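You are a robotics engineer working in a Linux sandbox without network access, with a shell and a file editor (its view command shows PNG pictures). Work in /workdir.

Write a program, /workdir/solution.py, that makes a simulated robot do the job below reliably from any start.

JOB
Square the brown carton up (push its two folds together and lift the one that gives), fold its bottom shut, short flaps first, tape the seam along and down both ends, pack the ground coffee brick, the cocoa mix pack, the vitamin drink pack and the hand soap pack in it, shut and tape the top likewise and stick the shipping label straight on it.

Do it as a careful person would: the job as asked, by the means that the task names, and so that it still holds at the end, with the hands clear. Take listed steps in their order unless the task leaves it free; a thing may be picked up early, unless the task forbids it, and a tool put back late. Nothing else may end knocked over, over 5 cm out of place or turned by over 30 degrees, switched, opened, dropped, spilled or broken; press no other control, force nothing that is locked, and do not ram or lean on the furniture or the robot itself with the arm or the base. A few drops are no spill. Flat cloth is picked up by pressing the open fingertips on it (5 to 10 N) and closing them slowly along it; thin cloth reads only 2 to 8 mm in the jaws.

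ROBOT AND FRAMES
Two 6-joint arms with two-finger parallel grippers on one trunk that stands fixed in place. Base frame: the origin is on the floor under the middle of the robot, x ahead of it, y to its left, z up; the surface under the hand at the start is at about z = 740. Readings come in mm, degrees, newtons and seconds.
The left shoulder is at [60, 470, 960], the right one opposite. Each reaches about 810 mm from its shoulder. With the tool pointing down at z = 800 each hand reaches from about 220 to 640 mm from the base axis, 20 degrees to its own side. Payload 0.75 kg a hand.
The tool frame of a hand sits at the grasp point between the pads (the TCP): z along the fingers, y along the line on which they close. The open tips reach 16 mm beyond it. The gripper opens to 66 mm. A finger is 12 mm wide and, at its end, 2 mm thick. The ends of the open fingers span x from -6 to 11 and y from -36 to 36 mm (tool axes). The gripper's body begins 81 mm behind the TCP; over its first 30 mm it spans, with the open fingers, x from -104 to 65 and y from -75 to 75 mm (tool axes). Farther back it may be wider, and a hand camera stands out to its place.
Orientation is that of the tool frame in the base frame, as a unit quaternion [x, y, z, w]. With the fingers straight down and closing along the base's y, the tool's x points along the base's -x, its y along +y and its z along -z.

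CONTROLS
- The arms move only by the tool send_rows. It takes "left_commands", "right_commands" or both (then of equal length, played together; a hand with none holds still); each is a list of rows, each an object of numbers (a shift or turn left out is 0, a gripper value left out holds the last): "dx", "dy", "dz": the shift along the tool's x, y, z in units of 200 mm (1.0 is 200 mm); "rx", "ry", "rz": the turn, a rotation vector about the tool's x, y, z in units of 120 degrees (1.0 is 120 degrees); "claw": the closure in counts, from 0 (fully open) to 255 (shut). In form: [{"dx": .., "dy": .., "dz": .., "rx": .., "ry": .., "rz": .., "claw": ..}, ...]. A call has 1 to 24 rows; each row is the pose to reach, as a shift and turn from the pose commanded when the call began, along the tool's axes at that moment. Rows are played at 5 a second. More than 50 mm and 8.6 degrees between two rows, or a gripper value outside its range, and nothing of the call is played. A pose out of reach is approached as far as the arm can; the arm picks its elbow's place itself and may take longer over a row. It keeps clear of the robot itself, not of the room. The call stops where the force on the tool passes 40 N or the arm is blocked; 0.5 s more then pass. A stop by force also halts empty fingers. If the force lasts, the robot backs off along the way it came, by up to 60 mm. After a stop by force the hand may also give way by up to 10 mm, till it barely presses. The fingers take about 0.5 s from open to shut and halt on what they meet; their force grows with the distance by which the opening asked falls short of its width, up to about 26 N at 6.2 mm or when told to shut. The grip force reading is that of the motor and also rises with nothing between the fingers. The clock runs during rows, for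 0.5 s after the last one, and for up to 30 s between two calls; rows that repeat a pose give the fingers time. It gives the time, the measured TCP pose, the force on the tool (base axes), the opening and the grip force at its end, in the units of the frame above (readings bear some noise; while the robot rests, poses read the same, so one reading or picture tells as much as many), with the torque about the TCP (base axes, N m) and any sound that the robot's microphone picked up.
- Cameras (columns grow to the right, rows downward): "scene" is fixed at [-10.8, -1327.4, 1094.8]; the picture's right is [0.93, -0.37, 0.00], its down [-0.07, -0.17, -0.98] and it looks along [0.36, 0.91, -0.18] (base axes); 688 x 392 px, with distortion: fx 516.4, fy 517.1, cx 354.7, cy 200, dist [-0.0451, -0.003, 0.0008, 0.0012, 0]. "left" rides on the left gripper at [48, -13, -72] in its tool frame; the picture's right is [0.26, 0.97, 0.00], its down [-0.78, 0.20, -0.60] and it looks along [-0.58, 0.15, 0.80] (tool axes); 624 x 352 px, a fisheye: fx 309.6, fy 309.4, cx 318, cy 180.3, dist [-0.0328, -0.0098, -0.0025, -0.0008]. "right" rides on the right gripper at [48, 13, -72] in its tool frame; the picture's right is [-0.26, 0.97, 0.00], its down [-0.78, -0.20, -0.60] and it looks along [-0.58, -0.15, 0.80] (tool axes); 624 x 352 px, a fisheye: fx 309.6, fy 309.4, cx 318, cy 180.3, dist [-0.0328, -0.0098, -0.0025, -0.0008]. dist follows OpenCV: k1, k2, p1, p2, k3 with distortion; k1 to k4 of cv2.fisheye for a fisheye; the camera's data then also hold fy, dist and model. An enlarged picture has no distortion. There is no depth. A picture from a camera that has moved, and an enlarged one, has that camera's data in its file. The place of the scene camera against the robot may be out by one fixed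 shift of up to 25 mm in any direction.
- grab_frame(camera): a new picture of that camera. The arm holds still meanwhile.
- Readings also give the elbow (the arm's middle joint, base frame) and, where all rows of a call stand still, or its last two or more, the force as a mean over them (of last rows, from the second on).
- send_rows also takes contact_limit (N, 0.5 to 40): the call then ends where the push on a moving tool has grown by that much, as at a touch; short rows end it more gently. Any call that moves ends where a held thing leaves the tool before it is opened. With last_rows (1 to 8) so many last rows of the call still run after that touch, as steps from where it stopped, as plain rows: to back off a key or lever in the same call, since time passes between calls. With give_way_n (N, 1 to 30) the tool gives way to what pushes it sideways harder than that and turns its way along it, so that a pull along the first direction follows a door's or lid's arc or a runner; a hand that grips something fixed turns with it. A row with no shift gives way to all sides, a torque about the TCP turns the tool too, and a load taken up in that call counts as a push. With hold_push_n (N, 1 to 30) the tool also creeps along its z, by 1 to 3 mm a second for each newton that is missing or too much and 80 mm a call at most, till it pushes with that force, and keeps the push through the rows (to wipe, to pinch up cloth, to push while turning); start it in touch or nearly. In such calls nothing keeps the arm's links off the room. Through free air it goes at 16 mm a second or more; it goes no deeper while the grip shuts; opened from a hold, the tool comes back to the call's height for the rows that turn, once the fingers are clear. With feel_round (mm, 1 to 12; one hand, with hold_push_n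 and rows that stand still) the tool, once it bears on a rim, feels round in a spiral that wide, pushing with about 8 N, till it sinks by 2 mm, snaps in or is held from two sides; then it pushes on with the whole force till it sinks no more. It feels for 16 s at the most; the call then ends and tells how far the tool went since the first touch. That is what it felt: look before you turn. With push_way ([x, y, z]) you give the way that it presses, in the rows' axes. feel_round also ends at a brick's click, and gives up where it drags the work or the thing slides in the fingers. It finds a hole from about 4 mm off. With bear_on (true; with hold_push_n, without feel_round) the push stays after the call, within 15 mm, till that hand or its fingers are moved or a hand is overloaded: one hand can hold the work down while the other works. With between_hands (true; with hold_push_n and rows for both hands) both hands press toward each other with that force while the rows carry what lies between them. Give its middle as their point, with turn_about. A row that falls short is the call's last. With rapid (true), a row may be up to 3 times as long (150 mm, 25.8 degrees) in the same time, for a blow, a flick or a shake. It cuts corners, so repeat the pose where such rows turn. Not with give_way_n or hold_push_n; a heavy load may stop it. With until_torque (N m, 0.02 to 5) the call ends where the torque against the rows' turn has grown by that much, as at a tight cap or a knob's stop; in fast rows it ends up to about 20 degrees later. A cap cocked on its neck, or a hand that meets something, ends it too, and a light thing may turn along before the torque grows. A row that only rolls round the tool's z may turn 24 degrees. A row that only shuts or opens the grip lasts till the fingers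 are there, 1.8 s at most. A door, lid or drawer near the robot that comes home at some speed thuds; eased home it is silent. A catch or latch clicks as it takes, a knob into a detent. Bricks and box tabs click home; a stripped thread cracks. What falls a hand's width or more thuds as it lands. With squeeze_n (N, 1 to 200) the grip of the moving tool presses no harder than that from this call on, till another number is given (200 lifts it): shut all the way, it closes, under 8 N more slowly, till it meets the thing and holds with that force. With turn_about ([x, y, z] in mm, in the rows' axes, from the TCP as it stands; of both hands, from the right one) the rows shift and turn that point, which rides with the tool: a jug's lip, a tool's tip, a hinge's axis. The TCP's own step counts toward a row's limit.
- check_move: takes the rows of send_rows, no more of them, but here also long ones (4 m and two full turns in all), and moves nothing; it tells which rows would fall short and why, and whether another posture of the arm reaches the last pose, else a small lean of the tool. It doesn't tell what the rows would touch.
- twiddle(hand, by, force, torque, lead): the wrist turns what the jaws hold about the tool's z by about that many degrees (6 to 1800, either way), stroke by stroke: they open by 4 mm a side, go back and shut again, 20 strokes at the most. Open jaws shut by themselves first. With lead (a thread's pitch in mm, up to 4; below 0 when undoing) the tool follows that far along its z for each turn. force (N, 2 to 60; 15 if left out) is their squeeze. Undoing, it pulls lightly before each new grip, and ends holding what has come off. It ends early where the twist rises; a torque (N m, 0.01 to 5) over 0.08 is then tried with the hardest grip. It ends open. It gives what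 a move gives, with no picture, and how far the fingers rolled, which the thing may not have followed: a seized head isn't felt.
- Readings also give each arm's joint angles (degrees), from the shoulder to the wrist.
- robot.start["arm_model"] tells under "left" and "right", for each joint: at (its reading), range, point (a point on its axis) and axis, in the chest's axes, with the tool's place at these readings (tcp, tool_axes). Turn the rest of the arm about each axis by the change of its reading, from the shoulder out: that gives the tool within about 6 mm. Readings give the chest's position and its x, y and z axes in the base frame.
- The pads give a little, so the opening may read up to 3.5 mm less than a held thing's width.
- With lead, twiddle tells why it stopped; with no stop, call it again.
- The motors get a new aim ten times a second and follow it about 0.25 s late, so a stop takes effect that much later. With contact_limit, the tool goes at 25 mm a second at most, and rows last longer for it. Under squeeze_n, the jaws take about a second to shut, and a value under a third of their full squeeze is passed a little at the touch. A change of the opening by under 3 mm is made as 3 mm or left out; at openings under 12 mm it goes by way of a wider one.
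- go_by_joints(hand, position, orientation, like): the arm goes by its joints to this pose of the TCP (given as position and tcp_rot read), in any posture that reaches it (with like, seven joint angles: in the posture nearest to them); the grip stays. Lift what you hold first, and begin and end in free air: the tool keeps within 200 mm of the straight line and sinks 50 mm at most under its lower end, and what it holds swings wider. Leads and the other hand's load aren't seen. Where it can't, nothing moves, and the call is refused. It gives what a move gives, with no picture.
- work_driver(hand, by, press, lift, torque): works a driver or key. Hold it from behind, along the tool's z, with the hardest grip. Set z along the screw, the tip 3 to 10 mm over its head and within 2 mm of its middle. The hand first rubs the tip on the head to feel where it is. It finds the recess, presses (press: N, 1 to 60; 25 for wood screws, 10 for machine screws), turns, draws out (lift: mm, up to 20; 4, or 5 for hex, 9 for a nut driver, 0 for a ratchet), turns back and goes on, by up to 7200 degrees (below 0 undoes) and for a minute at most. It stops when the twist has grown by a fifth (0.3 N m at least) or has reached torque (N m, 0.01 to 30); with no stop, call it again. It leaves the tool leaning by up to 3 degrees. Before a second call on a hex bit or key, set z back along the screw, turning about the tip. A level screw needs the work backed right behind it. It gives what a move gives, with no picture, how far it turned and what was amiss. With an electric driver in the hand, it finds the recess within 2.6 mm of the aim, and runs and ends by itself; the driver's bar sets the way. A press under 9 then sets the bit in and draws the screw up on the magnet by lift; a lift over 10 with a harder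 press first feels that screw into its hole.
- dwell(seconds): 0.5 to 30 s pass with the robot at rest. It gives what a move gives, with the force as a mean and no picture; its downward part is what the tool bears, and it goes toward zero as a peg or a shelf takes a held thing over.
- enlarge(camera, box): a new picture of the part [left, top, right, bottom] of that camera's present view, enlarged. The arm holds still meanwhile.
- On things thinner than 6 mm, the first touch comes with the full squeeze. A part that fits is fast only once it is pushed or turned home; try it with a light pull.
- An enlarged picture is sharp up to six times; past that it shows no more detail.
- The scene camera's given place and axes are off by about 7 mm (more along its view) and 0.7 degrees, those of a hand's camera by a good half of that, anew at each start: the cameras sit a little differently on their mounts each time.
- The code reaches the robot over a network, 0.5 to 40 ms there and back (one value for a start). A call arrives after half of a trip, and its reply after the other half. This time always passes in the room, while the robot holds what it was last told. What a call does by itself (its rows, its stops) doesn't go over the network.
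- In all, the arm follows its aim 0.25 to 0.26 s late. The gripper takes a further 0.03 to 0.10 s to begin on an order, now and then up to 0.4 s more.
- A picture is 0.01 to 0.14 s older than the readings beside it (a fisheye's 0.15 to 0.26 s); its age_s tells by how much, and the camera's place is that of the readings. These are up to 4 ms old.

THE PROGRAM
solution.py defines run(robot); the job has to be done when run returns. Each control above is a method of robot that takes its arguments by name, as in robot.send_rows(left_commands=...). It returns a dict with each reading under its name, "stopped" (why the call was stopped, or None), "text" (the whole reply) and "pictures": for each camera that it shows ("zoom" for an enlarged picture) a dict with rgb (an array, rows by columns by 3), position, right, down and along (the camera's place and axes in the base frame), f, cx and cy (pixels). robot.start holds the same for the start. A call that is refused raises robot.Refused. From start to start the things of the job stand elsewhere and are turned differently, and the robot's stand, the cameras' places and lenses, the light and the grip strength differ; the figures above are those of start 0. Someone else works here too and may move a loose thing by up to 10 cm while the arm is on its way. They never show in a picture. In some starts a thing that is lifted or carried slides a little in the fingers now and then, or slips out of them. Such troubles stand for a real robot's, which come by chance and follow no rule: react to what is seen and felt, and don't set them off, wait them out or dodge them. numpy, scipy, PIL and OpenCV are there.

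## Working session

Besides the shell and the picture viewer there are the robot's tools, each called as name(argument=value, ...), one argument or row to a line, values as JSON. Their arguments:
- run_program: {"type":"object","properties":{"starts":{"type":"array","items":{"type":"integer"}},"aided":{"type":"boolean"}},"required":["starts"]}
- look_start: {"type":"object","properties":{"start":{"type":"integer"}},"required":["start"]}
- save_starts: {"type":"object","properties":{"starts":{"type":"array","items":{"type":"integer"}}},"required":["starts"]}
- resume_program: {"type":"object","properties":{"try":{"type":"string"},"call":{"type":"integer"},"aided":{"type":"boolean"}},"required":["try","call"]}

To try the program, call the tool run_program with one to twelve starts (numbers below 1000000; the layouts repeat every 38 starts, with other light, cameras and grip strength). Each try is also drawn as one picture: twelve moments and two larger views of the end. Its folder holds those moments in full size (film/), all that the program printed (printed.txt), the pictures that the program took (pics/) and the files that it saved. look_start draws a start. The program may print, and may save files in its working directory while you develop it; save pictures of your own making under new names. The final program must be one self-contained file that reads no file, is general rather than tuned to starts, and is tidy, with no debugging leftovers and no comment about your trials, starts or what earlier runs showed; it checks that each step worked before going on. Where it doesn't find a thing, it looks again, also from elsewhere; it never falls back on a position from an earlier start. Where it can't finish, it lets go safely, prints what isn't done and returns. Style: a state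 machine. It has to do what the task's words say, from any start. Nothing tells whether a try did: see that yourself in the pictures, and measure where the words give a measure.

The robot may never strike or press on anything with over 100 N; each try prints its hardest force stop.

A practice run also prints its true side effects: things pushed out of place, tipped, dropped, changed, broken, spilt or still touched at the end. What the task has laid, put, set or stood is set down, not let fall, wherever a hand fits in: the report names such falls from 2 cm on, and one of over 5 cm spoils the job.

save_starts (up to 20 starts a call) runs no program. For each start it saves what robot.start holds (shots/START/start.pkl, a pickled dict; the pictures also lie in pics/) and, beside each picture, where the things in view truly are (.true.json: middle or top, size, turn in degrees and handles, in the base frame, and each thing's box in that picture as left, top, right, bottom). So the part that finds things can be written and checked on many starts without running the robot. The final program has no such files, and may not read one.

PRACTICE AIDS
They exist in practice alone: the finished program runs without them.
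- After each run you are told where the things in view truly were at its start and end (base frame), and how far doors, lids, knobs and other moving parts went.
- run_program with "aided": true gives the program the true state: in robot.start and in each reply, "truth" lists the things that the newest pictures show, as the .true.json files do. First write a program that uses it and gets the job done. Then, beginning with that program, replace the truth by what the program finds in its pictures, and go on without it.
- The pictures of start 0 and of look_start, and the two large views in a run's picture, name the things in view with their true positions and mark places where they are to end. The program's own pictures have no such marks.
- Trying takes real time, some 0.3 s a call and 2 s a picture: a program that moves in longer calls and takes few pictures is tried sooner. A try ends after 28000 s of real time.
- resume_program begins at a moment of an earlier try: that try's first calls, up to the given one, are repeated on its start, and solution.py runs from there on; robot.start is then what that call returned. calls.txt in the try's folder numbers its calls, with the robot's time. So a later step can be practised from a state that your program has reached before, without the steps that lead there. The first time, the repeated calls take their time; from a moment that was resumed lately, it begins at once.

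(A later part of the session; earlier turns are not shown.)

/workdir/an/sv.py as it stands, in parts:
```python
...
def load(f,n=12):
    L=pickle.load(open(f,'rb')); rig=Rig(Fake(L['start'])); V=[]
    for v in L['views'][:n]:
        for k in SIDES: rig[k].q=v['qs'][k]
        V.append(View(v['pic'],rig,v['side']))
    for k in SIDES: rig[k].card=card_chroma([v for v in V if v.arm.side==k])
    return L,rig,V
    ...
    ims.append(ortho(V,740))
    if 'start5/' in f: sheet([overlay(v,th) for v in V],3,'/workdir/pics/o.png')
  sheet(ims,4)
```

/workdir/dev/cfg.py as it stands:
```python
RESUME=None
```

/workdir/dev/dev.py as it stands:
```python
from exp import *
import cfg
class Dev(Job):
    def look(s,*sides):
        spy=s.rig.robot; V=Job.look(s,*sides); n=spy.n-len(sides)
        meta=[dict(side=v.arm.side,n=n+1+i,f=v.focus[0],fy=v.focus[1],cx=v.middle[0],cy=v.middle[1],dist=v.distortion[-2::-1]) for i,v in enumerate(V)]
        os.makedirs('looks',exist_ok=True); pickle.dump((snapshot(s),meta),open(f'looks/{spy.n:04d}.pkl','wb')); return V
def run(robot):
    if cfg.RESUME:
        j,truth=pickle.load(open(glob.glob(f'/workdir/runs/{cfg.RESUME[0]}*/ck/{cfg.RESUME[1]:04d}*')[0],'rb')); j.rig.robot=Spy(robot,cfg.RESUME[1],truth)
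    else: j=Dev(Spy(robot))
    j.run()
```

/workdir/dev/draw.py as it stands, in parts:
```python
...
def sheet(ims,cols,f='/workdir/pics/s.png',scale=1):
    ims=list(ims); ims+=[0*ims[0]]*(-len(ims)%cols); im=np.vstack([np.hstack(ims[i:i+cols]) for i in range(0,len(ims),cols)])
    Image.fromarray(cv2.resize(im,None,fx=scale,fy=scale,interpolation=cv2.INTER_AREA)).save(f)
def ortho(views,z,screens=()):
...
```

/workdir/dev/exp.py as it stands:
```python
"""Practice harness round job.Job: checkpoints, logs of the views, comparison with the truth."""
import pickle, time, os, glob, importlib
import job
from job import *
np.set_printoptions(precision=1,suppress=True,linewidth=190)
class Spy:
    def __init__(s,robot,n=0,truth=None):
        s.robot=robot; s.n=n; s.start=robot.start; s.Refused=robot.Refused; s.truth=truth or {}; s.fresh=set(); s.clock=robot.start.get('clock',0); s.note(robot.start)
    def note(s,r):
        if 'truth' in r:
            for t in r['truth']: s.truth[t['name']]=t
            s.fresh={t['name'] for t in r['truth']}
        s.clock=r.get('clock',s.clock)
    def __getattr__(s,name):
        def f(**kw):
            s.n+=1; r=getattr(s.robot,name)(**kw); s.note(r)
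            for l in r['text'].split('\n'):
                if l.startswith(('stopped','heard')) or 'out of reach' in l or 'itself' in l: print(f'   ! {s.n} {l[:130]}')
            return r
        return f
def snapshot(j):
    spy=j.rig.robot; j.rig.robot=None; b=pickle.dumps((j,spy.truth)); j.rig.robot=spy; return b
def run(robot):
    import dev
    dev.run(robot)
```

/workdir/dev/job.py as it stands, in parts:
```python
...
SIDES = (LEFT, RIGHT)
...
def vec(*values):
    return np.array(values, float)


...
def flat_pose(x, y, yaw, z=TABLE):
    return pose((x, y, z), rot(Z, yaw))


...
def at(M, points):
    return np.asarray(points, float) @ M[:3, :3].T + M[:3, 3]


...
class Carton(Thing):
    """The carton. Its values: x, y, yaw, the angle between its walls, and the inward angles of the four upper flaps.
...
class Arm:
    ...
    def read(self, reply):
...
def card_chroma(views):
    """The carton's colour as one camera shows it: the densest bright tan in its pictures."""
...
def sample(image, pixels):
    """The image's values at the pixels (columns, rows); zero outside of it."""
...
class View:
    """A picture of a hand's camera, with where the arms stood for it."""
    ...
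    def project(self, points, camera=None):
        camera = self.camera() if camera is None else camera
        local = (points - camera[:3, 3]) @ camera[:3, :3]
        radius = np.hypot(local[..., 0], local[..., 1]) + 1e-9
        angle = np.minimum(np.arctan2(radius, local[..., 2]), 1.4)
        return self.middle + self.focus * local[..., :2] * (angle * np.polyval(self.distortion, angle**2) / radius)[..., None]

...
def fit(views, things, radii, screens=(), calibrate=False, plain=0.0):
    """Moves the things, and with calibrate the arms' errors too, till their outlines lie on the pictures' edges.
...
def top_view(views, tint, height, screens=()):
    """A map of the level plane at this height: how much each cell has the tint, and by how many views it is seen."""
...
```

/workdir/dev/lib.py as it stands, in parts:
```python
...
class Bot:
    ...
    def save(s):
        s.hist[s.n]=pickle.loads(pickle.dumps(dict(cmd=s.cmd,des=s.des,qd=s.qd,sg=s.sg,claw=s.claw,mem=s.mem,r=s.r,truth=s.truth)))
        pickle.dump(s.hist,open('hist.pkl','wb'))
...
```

run_program(
  starts=[2,4,8,10],
  aided=true,
)

```text
start 2: the program ran to its end; ended at 52 s after 36 calls; force stops 0; side effects: none; picture: runs/058_start2/film.png
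truly, at the start (base frame, mm): brown carton middle [406.0, -326.0, 742.0], turned -102.0 degrees; ground coffee brick middle [336.0, -91.0, 760.0], turned 156.0 degrees; brown carton inside top [363.0, -316.0, 818.0], turned -102.0 degrees; cocoa mix pack middle [331.0, 96.0, 758.0], turned -79.0 degrees; vitamin drink pack middle [446.0, -118.0, 755.0], turned -96.0 degrees; hand soap pack middle [454.0, 99.0, 755.0], turned -102.0 degrees; shipping label middle [537.0, -42.0, 815.0], turned -95.0 degrees; brown carton back bottom flap middle [288.0, -453.0, 751.0], turned to 0.0 degrees (shut 90.0, open 0.0); brown carton back wall middle [375.0, -472.0, 751.0], turned to 178.0 degrees (shut 90.0, open 0.0); brown carton front bottom flap middle [320.0, -307.0, 742.0], turned to 0.0 degrees (shut 90.0, open 0.0); brown carton left bottom flap middle [331.0, -273.0, 748.0], turned to 0.0 degrees (shut 90.0, open 0.0); brown carton left wall middle [414.0, -291.0, 748.0], turned to 2.0 degrees (shut 90.0, open 0.0); brown carton back top flap middle [461.0, -491.0, 751.0], turned to 0.0 degrees (shut 90.0, open 0.0); brown carton front top flap middle [493.0, -345.0, 742.0], turned to 0.0 degrees (shut 90.0, open 0.0); brown carton left top flap middle [497.0, -309.0, 748.0], turned to 0.0 degrees (shut 90.0, open 0.0); label feeder middle [563.0, -44.0, 777.0], turned -95.0 degrees
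truly, at the end (base frame, mm): brown carton middle [406.0, -326.0, 742.0], turned -102.0 degrees; ground coffee brick middle [336.0, -91.0, 760.0], turned 156.0 degrees; brown carton inside top [363.0, -316.0, 818.0], turned -102.0 degrees; cocoa mix pack middle [331.0, 96.0, 758.0], turned -79.0 degrees; vitamin drink pack middle [446.0, -118.0, 755.0], turned -96.0 degrees; hand soap pack middle [454.0, 99.0, 755.0], turned -102.0 degrees; shipping label middle [537.0, -42.0, 815.0], turned -95.0 degrees; brown carton back top flap middle [461.0, -491.0, 751.0], turned to 0.0 degrees (shut 90.0, open 0.0); brown carton back wall middle [375.0, -472.0, 751.0], turned to 178.0 degrees (shut 90.0, open 0.0); carton leaflet middle [697.0, -427.0, 873.0], turned -86.0 degrees; red tape gun middle [387.0, -716.0, 769.0], turned -7.0 degrees; brown carton back bottom flap middle [288.0, -453.0, 751.0], turned to 0.0 degrees (shut 90.0, open 0.0); brown carton front top flap middle [493.0, -345.0, 742.0], turned to 0.0 degrees (shut 90.0, open 0.0); brown carton left top flap middle [497.0, -309.0, 748.0], turned to 0.0 degrees (shut 90.0, open 0.0); brown carton left wall middle [414.0, -291.0, 748.0], turned to 2.0 degrees (shut 90.0, open 0.0); brown carton front bottom flap middle [320.0, -307.0, 742.0], turned to 0.0 degrees (shut 90.0, open 0.0)
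truly, parts that move: brown carton back bottom flap turns from 90 (shut) to 0 (open) degrees: 0 at the start, 0 to 0 on the way, 0 at the end; brown carton back wall turns from 90 (shut) to 0 (open) degrees: 178 at the start, 178 to 178 on the way, 178 at the end; brown carton front bottom flap turns from 90 (shut) to 0 (open) degrees: 0 at the start, 0 to 0 on the way, 0 at the end; brown carton left bottom flap turns from 90 (shut) to 0 (open) degrees: 0 at the start, 0 to 0 on the way, 0 at the end; brown carton left wall turns from 90 (shut) to 0 (open) degrees: 2 at the start, 2 to 2 on the way, 2 at the end; brown carton back top flap turns from 90 (shut) to 0 (open) degrees: 0 at the start, 0 to 0 on the way, 0 at the end; brown carton front top flap turns from 90 (shut) to 0 (open) degrees: 0 at the start, 0 to 0 on the way, 0 at the end; brown carton left top flap turns from 90 (shut) to 0 (open) degrees: 0 at the start, 0 to 0 on the way, 0 at the end

start 4: the program ran to its end; ended at 51 s after 36 calls; force stops 0; side effects: none; picture: runs/058_start4/film.png
truly, at the start (base frame, mm): brown carton middle [328.0, -158.0, 742.0], turned -72.0 degrees; ground coffee brick middle [342.0, 27.0, 760.0], turned -19.0 degrees; brown carton inside top [285.0, -172.0, 818.0], turned -72.0 degrees; cocoa mix pack middle [216.0, 130.0, 758.0], turned -87.0 degrees; vitamin drink pack middle [327.0, 227.0, 755.0], turned 149.0 degrees; hand soap pack middle [417.0, 124.0, 755.0], turned -6.0 degrees; shipping label middle [542.0, 39.0, 815.0], turned -83.0 degrees; brown carton back wall middle [374.0, -300.0, 751.0], turned to 178.0 degrees (shut 90.0, open 0.0); brown carton left top flap middle [398.0, -98.0, 748.0], turned to 0.0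 degrees (shut 90.0, open 0.0); brown carton left wall middle [317.0, -124.0, 748.0], turned to 2.0 degrees (shut 90.0, open 0.0); label feeder middle [568.0, 42.0, 777.0], turned -83.0 degrees; brown carton back top flap middle [459.0, -273.0, 751.0], turned to 0.0 degrees (shut 90.0, open 0.0); brown carton back bottom flap middle [290.0, -328.0, 751.0], turned to 0.0 degrees (shut 90.0, open 0.0); brown carton front top flap middle [412.0, -130.0, 742.0], turned to 0.0 degrees (shut 90.0, open 0.0); brown carton front bottom flap middle [243.0, -185.0, 742.0], turned to 0.0 degrees (shut 90.0, open 0.0); brown carton left bottom flap middle [236.0, -151.0, 748.0], turned to 0.0 degrees (shut 90.0, open 0.0)
truly, at the end (base frame, mm): brown carton middle [328.0, -158.0, 742.0], turned -72.0 degrees; ground coffee brick middle [342.0, 27.0, 760.0], turned -19.0 degrees; brown carton inside top [285.0, -172.0, 818.0], turned -72.0 degrees; cocoa mix pack middle [216.0, 130.0, 758.0], turned -87.0 degrees; vitamin drink pack middle [327.0, 227.0, 755.0], turned 149.0 degrees; hand soap pack middle [417.0, 124.0, 755.0], turned -6.0 degrees; shipping label middle [542.0, 39.0, 815.0], turned -83.0 degrees; red tape gun middle [433.0, -492.0, 769.0], turned 15.0 degrees; brown carton right wall middle [385.0, -334.0, 744.0], turned to 2.0 degrees (shut 90.0, open 0.0); brown carton right top flap middle [466.0, -307.0, 744.0], turned to -0.0 degrees (shut 90.0, open 0.0); brown carton right bottom flap middle [304.0, -360.0, 744.0], turned to -0.0 degrees (shut 90.0, open 0.0); brown carton back wall middle [374.0, -300.0, 751.0], turned to 178.0 degrees (shut 90.0, open 0.0); brown carton back top flap middle [459.0, -273.0, 751.0], turned to 0.0 degrees (shut 90.0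, open 0.0); brown carton back bottom flap middle [290.0, -328.0, 751.0], turned to 0.0 degrees (shut 90.0, open 0.0); label feeder middle [568.0, 42.0, 777.0], turned -83.0 degrees
truly, parts that move: brown carton back wall turns from 90 (shut) to 0 (open) degrees: 178 at the start, 178 to 178 on the way, 178 at the end; brown carton left top flap turns from 90 (shut) to 0 (open) degrees: 0 at the start, 0 to 0 on the way, 0 at the end; brown carton left wall turns from 90 (shut) to 0 (open) degrees: 2 at the start, 2 to 2 on the way, 2 at the end; brown carton back top flap turns from 90 (shut) to 0 (open) degrees: 0 at the start, 0 to 0 on the way, 0 at the end; brown carton back bottom flap turns from 90 (shut) to 0 (open) degrees: 0 at the start, 0 to 0 on the way, 0 at the end; brown carton front top flap turns from 90 (shut) to 0 (open) degrees: 0 at the start, 0 to 0 on the way, 0 at the end; brown carton front bottom flap turns from 90 (shut) to 0 (open) degrees: 0 at the start, 0 to 0 on the way, 0 at the end; brown carton left bottom flap turns from 90 (shut) to 0 (open) degrees: 0 at the start, 0 to 0 on the way, 0 at the end

start 8: the program ran to its end; ended at 50 s after 36 calls; force stops 0; side effects: none; picture: runs/058_start8/film.png
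truly, at the start (base frame, mm): brown carton middle [478.0, -128.0, 742.0], turned -116.0 degrees; ground coffee brick middle [313.0, 79.0, 760.0], turned -5.0 degrees; brown carton inside top [438.0, -108.0, 818.0], turned -116.0 degrees; cocoa mix pack middle [305.0, 197.0, 758.0], turned 96.0 degrees; vitamin drink pack middle [424.0, 95.0, 755.0], turned -67.0 degrees; hand soap pack middle [556.0, 200.0, 755.0], turned -63.0 degrees; shipping label middle [582.0, 77.0, 815.0], turned -92.0 degrees; brown carton back bottom flap middle [332.0, -223.0, 751.0], turned to 0.0 degrees (shut 90.0, open 0.0); brown carton front bottom flap middle [398.0, -88.0, 742.0], turned to 0.0 degrees (shut 90.0, open 0.0); brown carton left bottom flap middle [417.0, -59.0, 748.0], turned to 0.0 degrees (shut 90.0, open 0.0); brown carton right bottom flap middle [319.0, -256.0, 744.0], turned to -0.0 degrees (shut 90.0, open 0.0); brown carton back wall middle [411.0, -262.0, 751.0], turned to 178.0 degrees (shut 90.0, open 0.0); brown carton left wall middle [494.0, -97.0, 748.0], turned to 2.0 degrees (shut 90.0, open 0.0); brown carton back top flap middle [491.0, -302.0, 751.0], turned to 0.0 degrees (shut 90.0, open 0.0); brown carton front top flap middle [557.0, -168.0, 742.0], turned to 0.0 degrees (shut 90.0, open 0.0); brown carton left top flap middle [570.0, -134.0, 748.0], turned to 0.0 degrees (shut 90.0, open 0.0)
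truly, at the end (base frame, mm): brown carton middle [478.0, -128.0, 742.0], turned -116.0 degrees; ground coffee brick middle [313.0, 79.0, 760.0], turned -5.0 degrees; brown carton inside top [438.0, -108.0, 818.0], turned -116.0 degrees; cocoa mix pack middle [305.0, 197.0, 758.0], turned 96.0 degrees; vitamin drink pack middle [424.0, 95.0, 755.0], turned -67.0 degrees; hand soap pack middle [556.0, 200.0, 755.0], turned -63.0 degrees; shipping label middle [582.0, 77.0, 815.0], turned -92.0 degrees; red tape gun middle [453.0, -555.0, 769.0], turned 31.0 degrees; brown carton right top flap middle [471.0, -331.0, 744.0], turned to -0.0 degrees (shut 90.0, open 0.0); brown carton back top flap middle [491.0, -302.0, 751.0], turned to 0.0 degrees (shut 90.0, open 0.0); brown carton right wall middle [395.0, -294.0, 744.0], turned to 2.0 degrees (shut 90.0, open 0.0); label feeder middle [608.0, 76.0, 777.0], turned -92.0 degrees; brown carton back wall middle [411.0, -262.0, 751.0], turned to 178.0 degrees (shut 90.0, open 0.0)
truly, parts that move: brown carton back bottom flap turns from 90 (shut) to 0 (open) degrees: 0 at the start, 0 to 0 on the way, 0 at the end; brown carton front bottom flap turns from 90 (shut) to 0 (open) degrees: 0 at the start, 0 to 0 on the way, 0 at the end; brown carton left bottom flap turns from 90 (shut) to 0 (open) degrees: 0 at the start, 0 to 0 on the way, 0 at the end; brown carton right bottom flap turns from 90 (shut) to 0 (open) degrees: -0 at the start, -0 to -0 on the way, -0 at the end; brown carton back wall turns from 90 (shut) to 0 (open) degrees: 178 at the start, 178 to 178 on the way, 178 at the end; brown carton left wall turns from 90 (shut) to 0 (open) degrees: 2 at the start, 2 to 2 on the way, 2 at the end; brown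 carton back top flap turns from 90 (shut) to 0 (open) degrees: 0 at the start, 0 to 0 on the way, 0 at the end; brown carton front top flap turns from 90 (shut) to 0 (open) degrees: 0 at the start, 0 to 0 on the way, 0 at the end

start 10: the program ran to its end; ended at 52 s after 36 calls; force stops 0; side effects: none; picture: runs/058_start10/film.png
truly, at the start (base frame, mm): ground coffee brick middle [343.0, -39.0, 760.0], turned 64.0 degrees; brown carton inside top [456.0, -205.0, 818.0], turned -92.0 degrees; cocoa mix pack middle [369.0, 133.0, 758.0], turned -84.0 degrees; vitamin drink pack middle [469.0, 3.0, 755.0], turned 89.0 degrees; hand soap pack middle [564.0, 131.0, 755.0], turned 123.0 degrees; shipping label middle [563.0, -12.0, 815.0], turned -85.0 degrees; brown carton left bottom flap middle [417.0, -169.0, 748.0], turned to 0.0 degrees (shut 90.0, open 0.0); brown carton front bottom flap middle [412.0, -204.0, 742.0], turned to 0.0 degrees (shut 90.0, open 0.0); brown carton back bottom flap middle [407.0, -354.0, 751.0], turned to 0.0 degrees (shut 90.0, open 0.0); brown carton left wall middle [502.0, -172.0, 748.0], turned to 2.0 degrees (shut 90.0, open 0.0); brown carton back wall middle [496.0, -357.0, 751.0], turned to 178.0 degrees (shut 90.0, open 0.0); brown carton left top flap middle [587.0, -175.0, 748.0], turned to 0.0 degrees (shut 90.0, open 0.0); brown carton front top flap middle [590.0, -210.0, 742.0], turned to 0.0 degrees (shut 90.0, open 0.0); brown carton back top flap middle [585.0, -360.0, 751.0], turned to 0.0 degrees (shut 90.0, open 0.0); label feeder middle [589.0, -10.0, 777.0], turned -85.0 degrees
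truly, at the end (base frame, mm): brown carton middle [501.0, -207.0, 742.0], turned -92.0 degrees; ground coffee brick middle [343.0, -39.0, 760.0], turned 64.0 degrees; brown carton inside top [456.0, -205.0, 818.0], turned -92.0 degrees; cocoa mix pack middle [369.0, 133.0, 758.0], turned -84.0 degrees; vitamin drink pack middle [469.0, 3.0, 755.0], turned 89.0 degrees; hand soap pack middle [564.0, 131.0, 755.0], turned 123.0 degrees; shipping label middle [563.0, -12.0, 815.0], turned -85.0 degrees; red tape gun middle [455.0, -588.0, 769.0], turned 28.0 degrees; brown carton right wall middle [495.0, -392.0, 744.0], turned to 2.0 degrees (shut 90.0, open 0.0); brown carton right bottom flap middle [410.0, -389.0, 744.0], turned to -0.0 degrees (shut 90.0, open 0.0); brown carton back wall middle [496.0, -357.0, 751.0], turned to 178.0 degrees (shut 90.0, open 0.0); brown carton back bottom flap middle [407.0, -354.0, 751.0], turned to 0.0 degrees (shut 90.0, open 0.0); brown carton back top flap middle [585.0, -360.0, 751.0], turned to 0.0 degrees (shut 90.0, open 0.0)
truly, parts that move: brown carton left bottom flap turns from 90 (shut) to 0 (open) degrees: 0 at the start, 0 to 0 on the way, 0 at the end; brown carton front bottom flap turns from 90 (shut) to 0 (open) degrees: 0 at the start, 0 to 0 on the way, 0 at the end; brown carton back bottom flap turns from 90 (shut) to 0 (open) degrees: 0 at the start, 0 to 0 on the way, 0 at the end; brown carton left wall turns from 90 (shut) to 0 (open) degrees: 2 at the start, 2 to 2 on the way, 2 at the end; brown carton back wall turns from 90 (shut) to 0 (open) degrees: 178 at the start, 178 to 178 on the way, 178 at the end; brown carton left top flap turns from 90 (shut) to 0 (open) degrees: 0 at the start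, 0 to 0 on the way, 0 at the end; brown carton front top flap turns from 90 (shut) to 0 (open) degrees: 0 at the start, 0 to 0 on the way, 0 at the end; brown carton back top flap turns from 90 (shut) to 0 (open) degrees: 0 at the start, 0 to 0 on the way, 0 at the end
```

```bash
cd /workdir; cat > dev/off.py <<'E'
"""offline helpers"""
import sys; sys.path.insert(0,'/workdir/dev')
from draw import *
import dev, pickle, glob, time, os
np.set_printoptions(precision=1,suppress=True,linewidth=190)
def look(f,rig=None):
    b,meta=pickle.load(open(f,'rb')); j,truth=pickle.loads(b); d=os.path.dirname(os.path.dirname(f)); V=[]
    if rig is not None:
        for k in SIDES: rig[k].q=j.rig[k].q; rig[k].width=j.rig[k].width; rig[k].opening=j.rig[k].opening; rig[k].held=j.rig[k].held
    for m in meta:
        p=glob.glob(f"{d}/pics/{m['n']:03d}_{m['side']}.png")[0]; V.append(View(dict(m,rgb=np.array(Image.open(p).convert('RGB'))),rig or j.rig,m['side']))
    return j,truth,V
def survey(d,n=8):
    F=sorted(glob.glob(f'/workdir/runs/{d}/looks/*.pkl'))[:n]; j,T,V=look(F[0])
    for f in F[1:]: _,T,v=look(f,j.rig); V+=v
    for k in SIDES: j.rig[k].card=card_chroma([v for v in V if v.arm.side==k])
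    return j,T,V
def true_place(T,t):
    if isinstance(t,Pack): a=T[t.name]; return vec(*a['centre'][:2],a['yaw'])
    if isinstance(t,Carton): a=T['brown carton']; return vec(*a['centre'][:2],a['yaw'])
    if isinstance(t,Feeder): a=T['shipping label']; return vec(*a['centre'][:2],a['yaw']+90)
    a=T['red tape gun']; return vec(*at(flat_pose(*a['centre'][:2],a['yaw']),[142,-51,0])[:2],a['yaw'])
E
cat > an/tab2.py <<'E'
import sys; sys.path.insert(0,'/workdir/dev')
from off import *
ims=[]
for n in (2,4,8,10):
    j,T,V=survey(f'058_start{n}'); c=Carton(); c.values[:3]=true_place(T,c); fit(V,[c],(40,30,20,12,7,4),calibrate=True); print(n,c.values[:3]-true_place(T,c),T.get('carton leaflet'))
    pickle.dump({k:j.rig[k].errors for k in SIDES},open(f'/workdir/runs/058_start{n}/err.pkl','wb'))
    ims.append(ortho(V,740)); ims.append(ortho(V,833)); s,cn=top_view(V,'wood',740); im=np.zeros((238,450,3),np.uint8); m=(np.dstack([s,s,np.minimum(cn,1)*.4+s*.6])*255).astype(np.uint8)[::-1,::-1]; im[36:36+m.shape[0],11:11+m.shape[1]]=m; ims.append(im)
sheet(ims,3,scale=1.15)
E
python3 an/tab2.py; ls runs/058_start2/pics | head -5
```

```text
000_left.json
000_left.png
000_right.json
000_right.png
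000_scene.jsonTraceback (most recent call last):
  File "/workdir/an/tab2.py", line 5, in <module>
    j,T,V=survey(f'058_start{n}'); c=Carton(); c.values[:3]=true_place(T,c); fit(V,[c],(40,30,20,12,7,4),calibrate=True); print(n,c.values[:3]-true_place(T,c),T.get('carton leaflet'))
          ~~~~~~^^^^^^^^^^^^^^^^^
  File "/workdir/dev/off.py", line 14, in survey
    F=sorted(glob.glob(f'/workdir/runs/{d}/looks/*.pkl'))[:n]; j,T,V=look(F[0])
                                                                     ~~~~^^^^^^
  File "/workdir/dev/off.py", line 11, in look
    p=glob.glob(f"{d}/pics/{m['n']:03d}_{m['side']}.png")[0]; V.append(View(dict(m,rgb=np.array(Image.open(p).convert('RGB'))),rig or j.rig,m['side']))
      ~~~~~~~~~~~~~~~~~~~~~~~~~~~~~~~~~~~~~~~~~~~~~~~~~~~^^^
IndexError: list index out of range
```

View /workdir/pics/s.png

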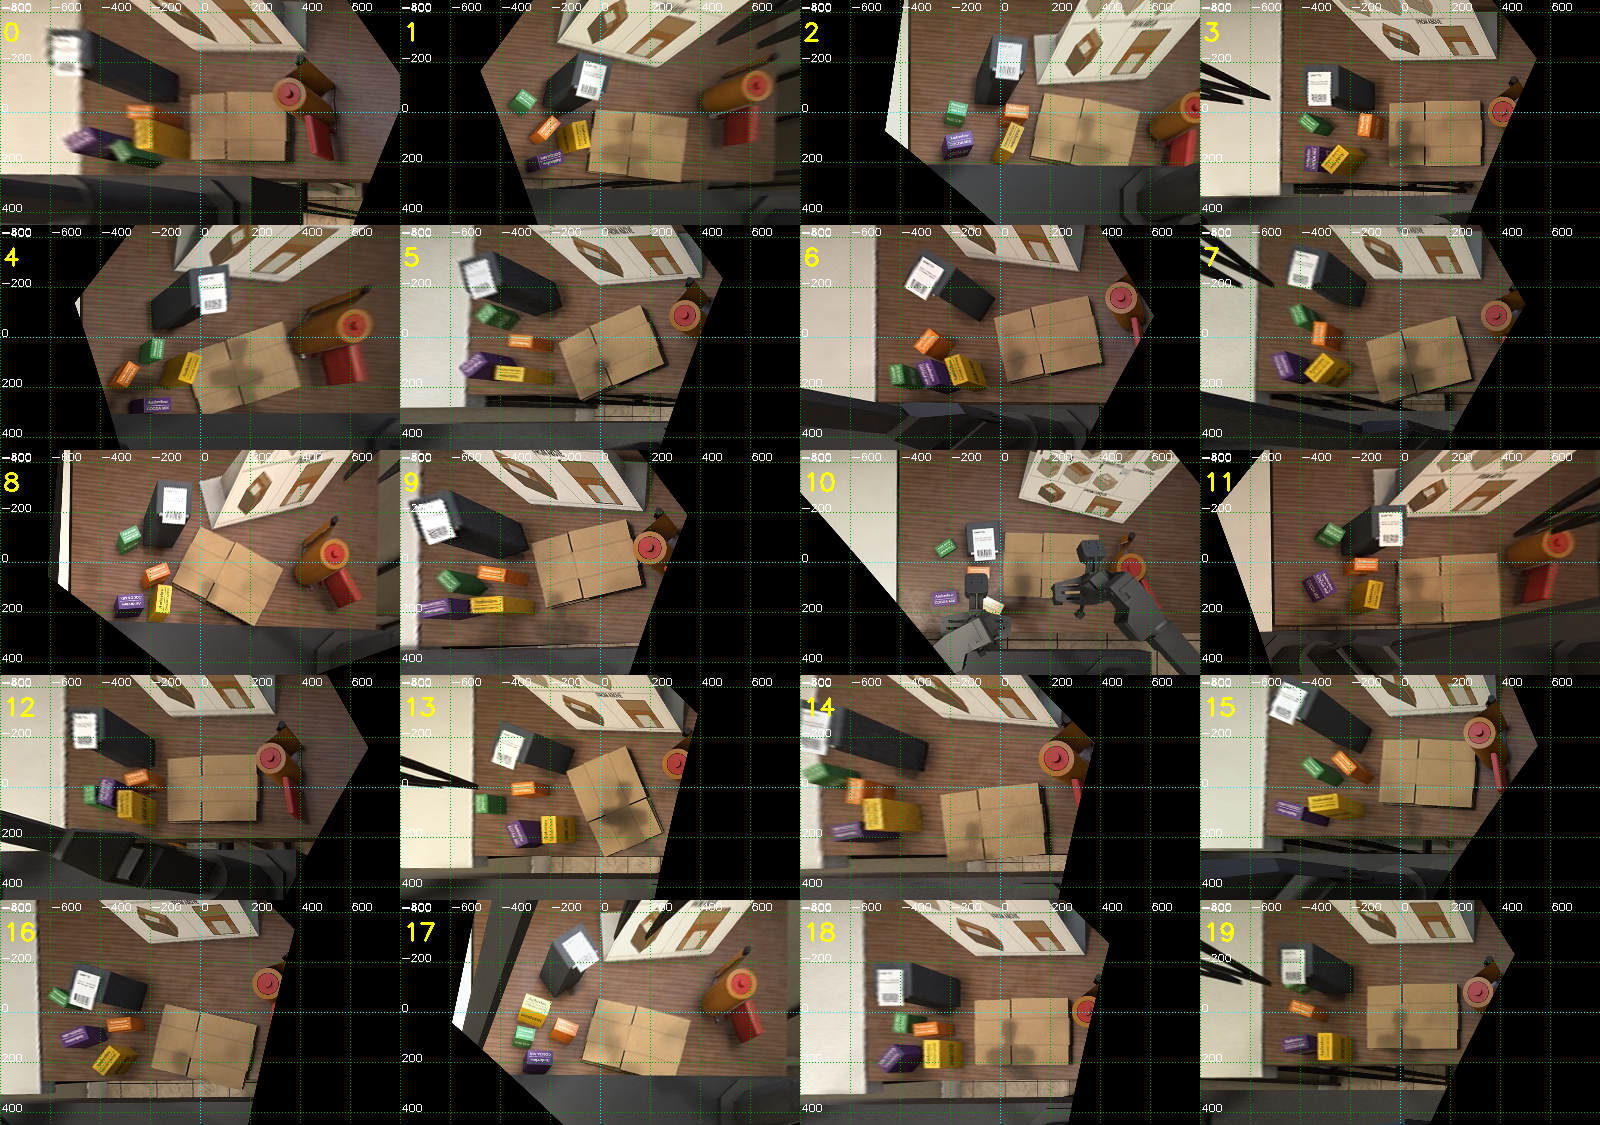

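```bash
cd /workdir; ls runs/058_start2/pics | grep png | tr '\n' ' '; ls runs/058_start2/looks; head -8 runs/058_start2/calls.txt; df -h /workdir | tail -1; du -sh runs
```

```text
000_left.png 000_right.png 000_scene.png 006_left.png 007_right.png 011_left.png 012_right.png 016_left.png 017_right.png 021_left.png 022_right.png 027_left.png 028_right.png 032_left.png 033_right.png 038_left.png 039_right.png 043_left.png 044_right.png 0006.pkl
0010.pkl
0014.pkl
0018.pkl
0023.pkl
0027.pkl
0032.pkl
0036.pkl
1 1.5 s go_by_joints
2 2.3 s go_by_joints
3 7.6 s send_rows
4 8.7 s dwell
5 8.7 s grab_frame
6 8.8 s grab_frame
7 13.1 s send_rows
8 14.1 s dwell
/dev/vda        252G  2.4G   79G   3% /
877M	runs
```

```bash
cd /workdir; python3 - <<'E'
import glob,pickle,cv2,numpy as np
from PIL import Image
for d in glob.glob('runs/058*'):
    P=[p for p in sorted(glob.glob(d+'/pics/*.png')) if '/000' not in p]; i=0
    for f in sorted(glob.glob(d+'/looks/*.pkl')):
        b,meta=pickle.load(open(f,'rb'))
        for m in meta: assert m['side'] in P[i]; m['png']=cv2.imencode('.png',np.array(Image.open(P[i]).convert('RGB')))[1]; i+=1
        pickle.dump((b,meta),open(f,'wb'))
p='dev/off.py'; s=open(p).read()
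s=s.replace("""p=glob.glob(f"{d}/pics/{m['n']:03d}_{m['side']}.png")[0]; V.append(View(dict(m,rgb=np.array(Image.open(p).convert('RGB'))),""","""V.append(View(dict(m,rgb=cv2.imdecode(m['png'],1)),""");open(p,'w').write(s)
p='dev/exp.py'; s=open(p).read()
s=s.replace("s.note(r)\n            for l","s.note(r); s.pics.update(r.get('pictures') or {})\n            for l").replace("s.fresh=set();","s.fresh=set(); s.pics={};");open(p,'w').write(s)
p='dev/dev.py'; s=open(p).read()
s=s.replace("n=n+1+i,","png=cv2.imencode('.png',spy.pics[v.arm.side]['rgb'])[1],");open(p,'w').write(s)
E
python3 an/tab2.py
```

```text
2 [-2.4  3.3 -0.3] {'name': 'carton leaflet', 'centre': [697.0, -427.0, 873.0], 'size': [420.0, 193.0, 265.0], 'yaw': -86.0, 'tilt': 0, 'foot_top_z': [740.0, 1005.0]}
4 [-1.1  1.   0. ] None
8 [-2.8  2.1 -0.2] None
10 [-0.9 -3.9 -0.3] None
```

View /workdir/pics/s.png

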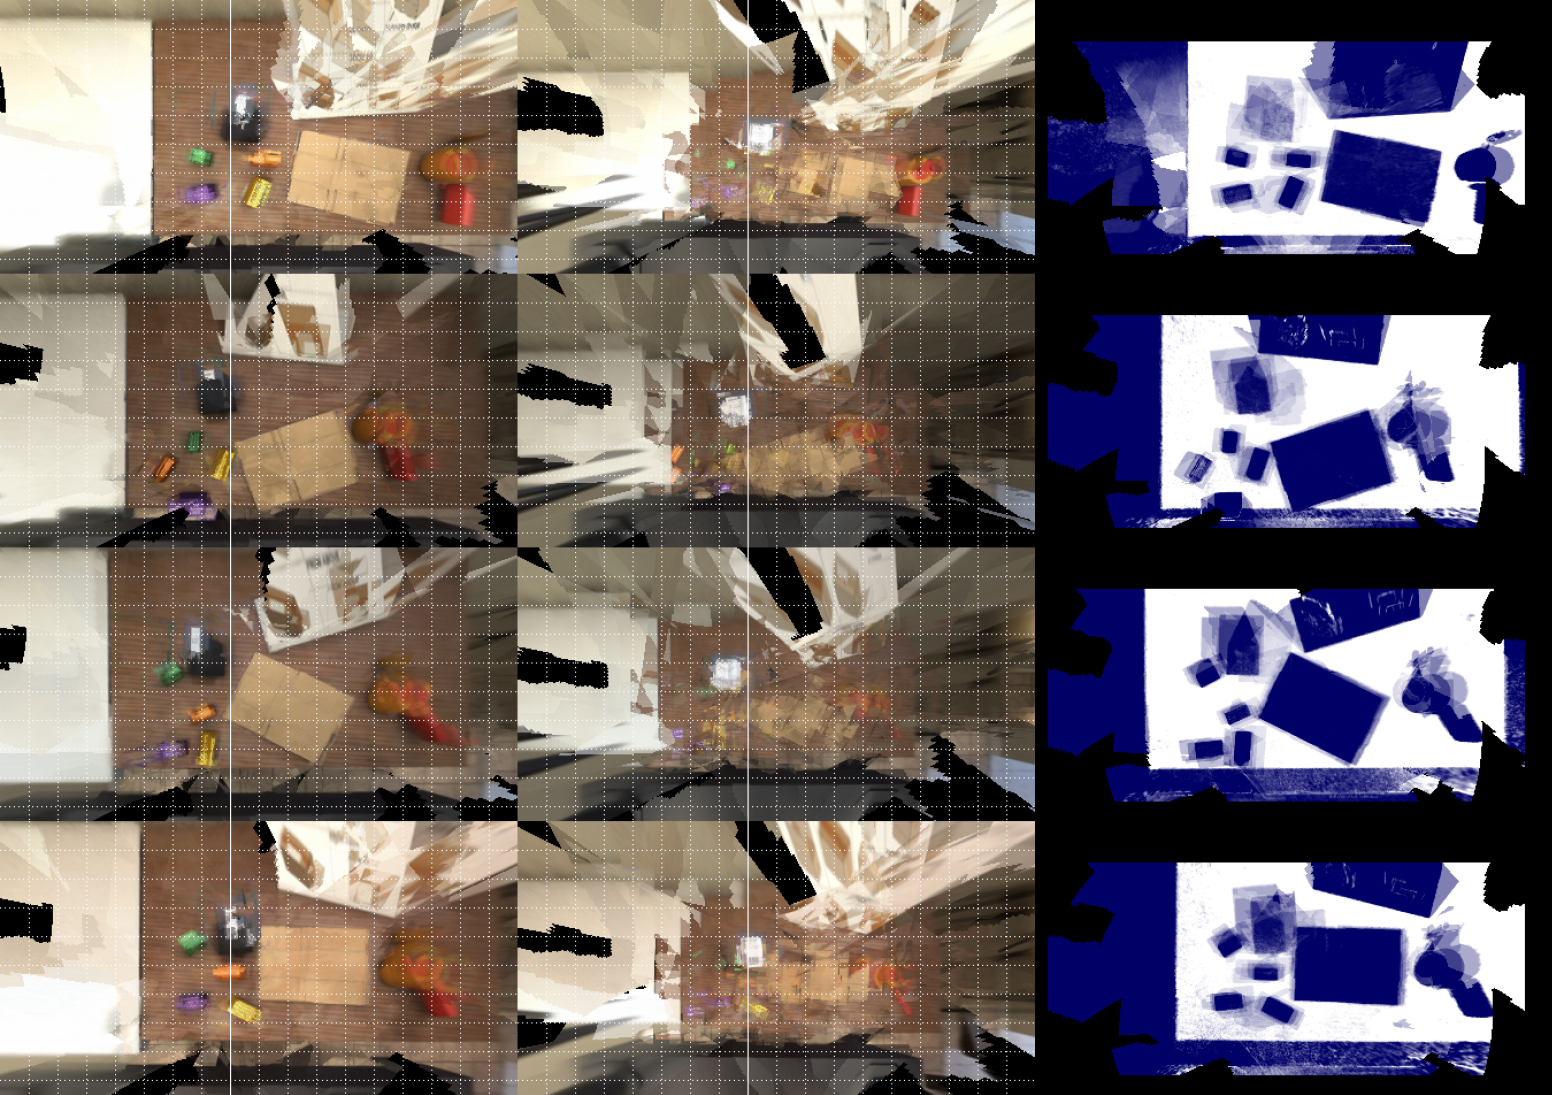

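```bash
cd /workdir; cat > an/plat.py <<'E'
import sys; sys.path.insert(0,'/workdir/dev')
from off import *
ims=[]
for n in (2,8,10):
    j,T,V=survey(f'058_start{n}'); E=pickle.load(open(f'/workdir/runs/058_start{n}/err.pkl','rb'))
    for k in SIDES: j.rig[k].errors=E[k]
    xs=np.arange(60,300,2.); zs=np.arange(640,900,2.); P=np.stack(np.meshgrid(xs,zs,np.arange(-400,400,20.),indexing='ij'),-1)[...,[0,2,1]]
    S=0
    for v in V:
        g=np.log(v.rgb.mean(2)+10); G=np.hypot(cv2.Sobel(g,-1,1,0),cv2.Sobel(g,-1,0,1))*cv2.erode(v.free,np.ones((5,5))); S=S+np.minimum(sample(G,v.project(P)),1).sum(2)
    i,k=np.unravel_index(S.argmax(),S.shape); print(n,xs[i],zs[k]); ims.append(cv2.resize(np.repeat((S/S.max()*255).T[::-1,:,None],3,2).astype(np.uint8),None,fx=3,fy=3))
    if n==8: W=[v.rgb.astype(np.uint8) for v in V[6:14]]
sheet(ims,3); sheet(W,4,'/workdir/pics/o.png',.6)
E
python3 an/plat.py; python3 -c "
from PIL import Image
a=Image.open('/workdir/pics/s.png');b=Image.open('/workdir/pics/o.png');c=Image.new('RGB',(b.width,a.height+b.height));c.paste(a);c.paste(b,(0,a.height));c.save('/workdir/pics/s.png')"
```

```text
2 184.0 740.0
8 232.0 736.0
10 238.0 738.0
```

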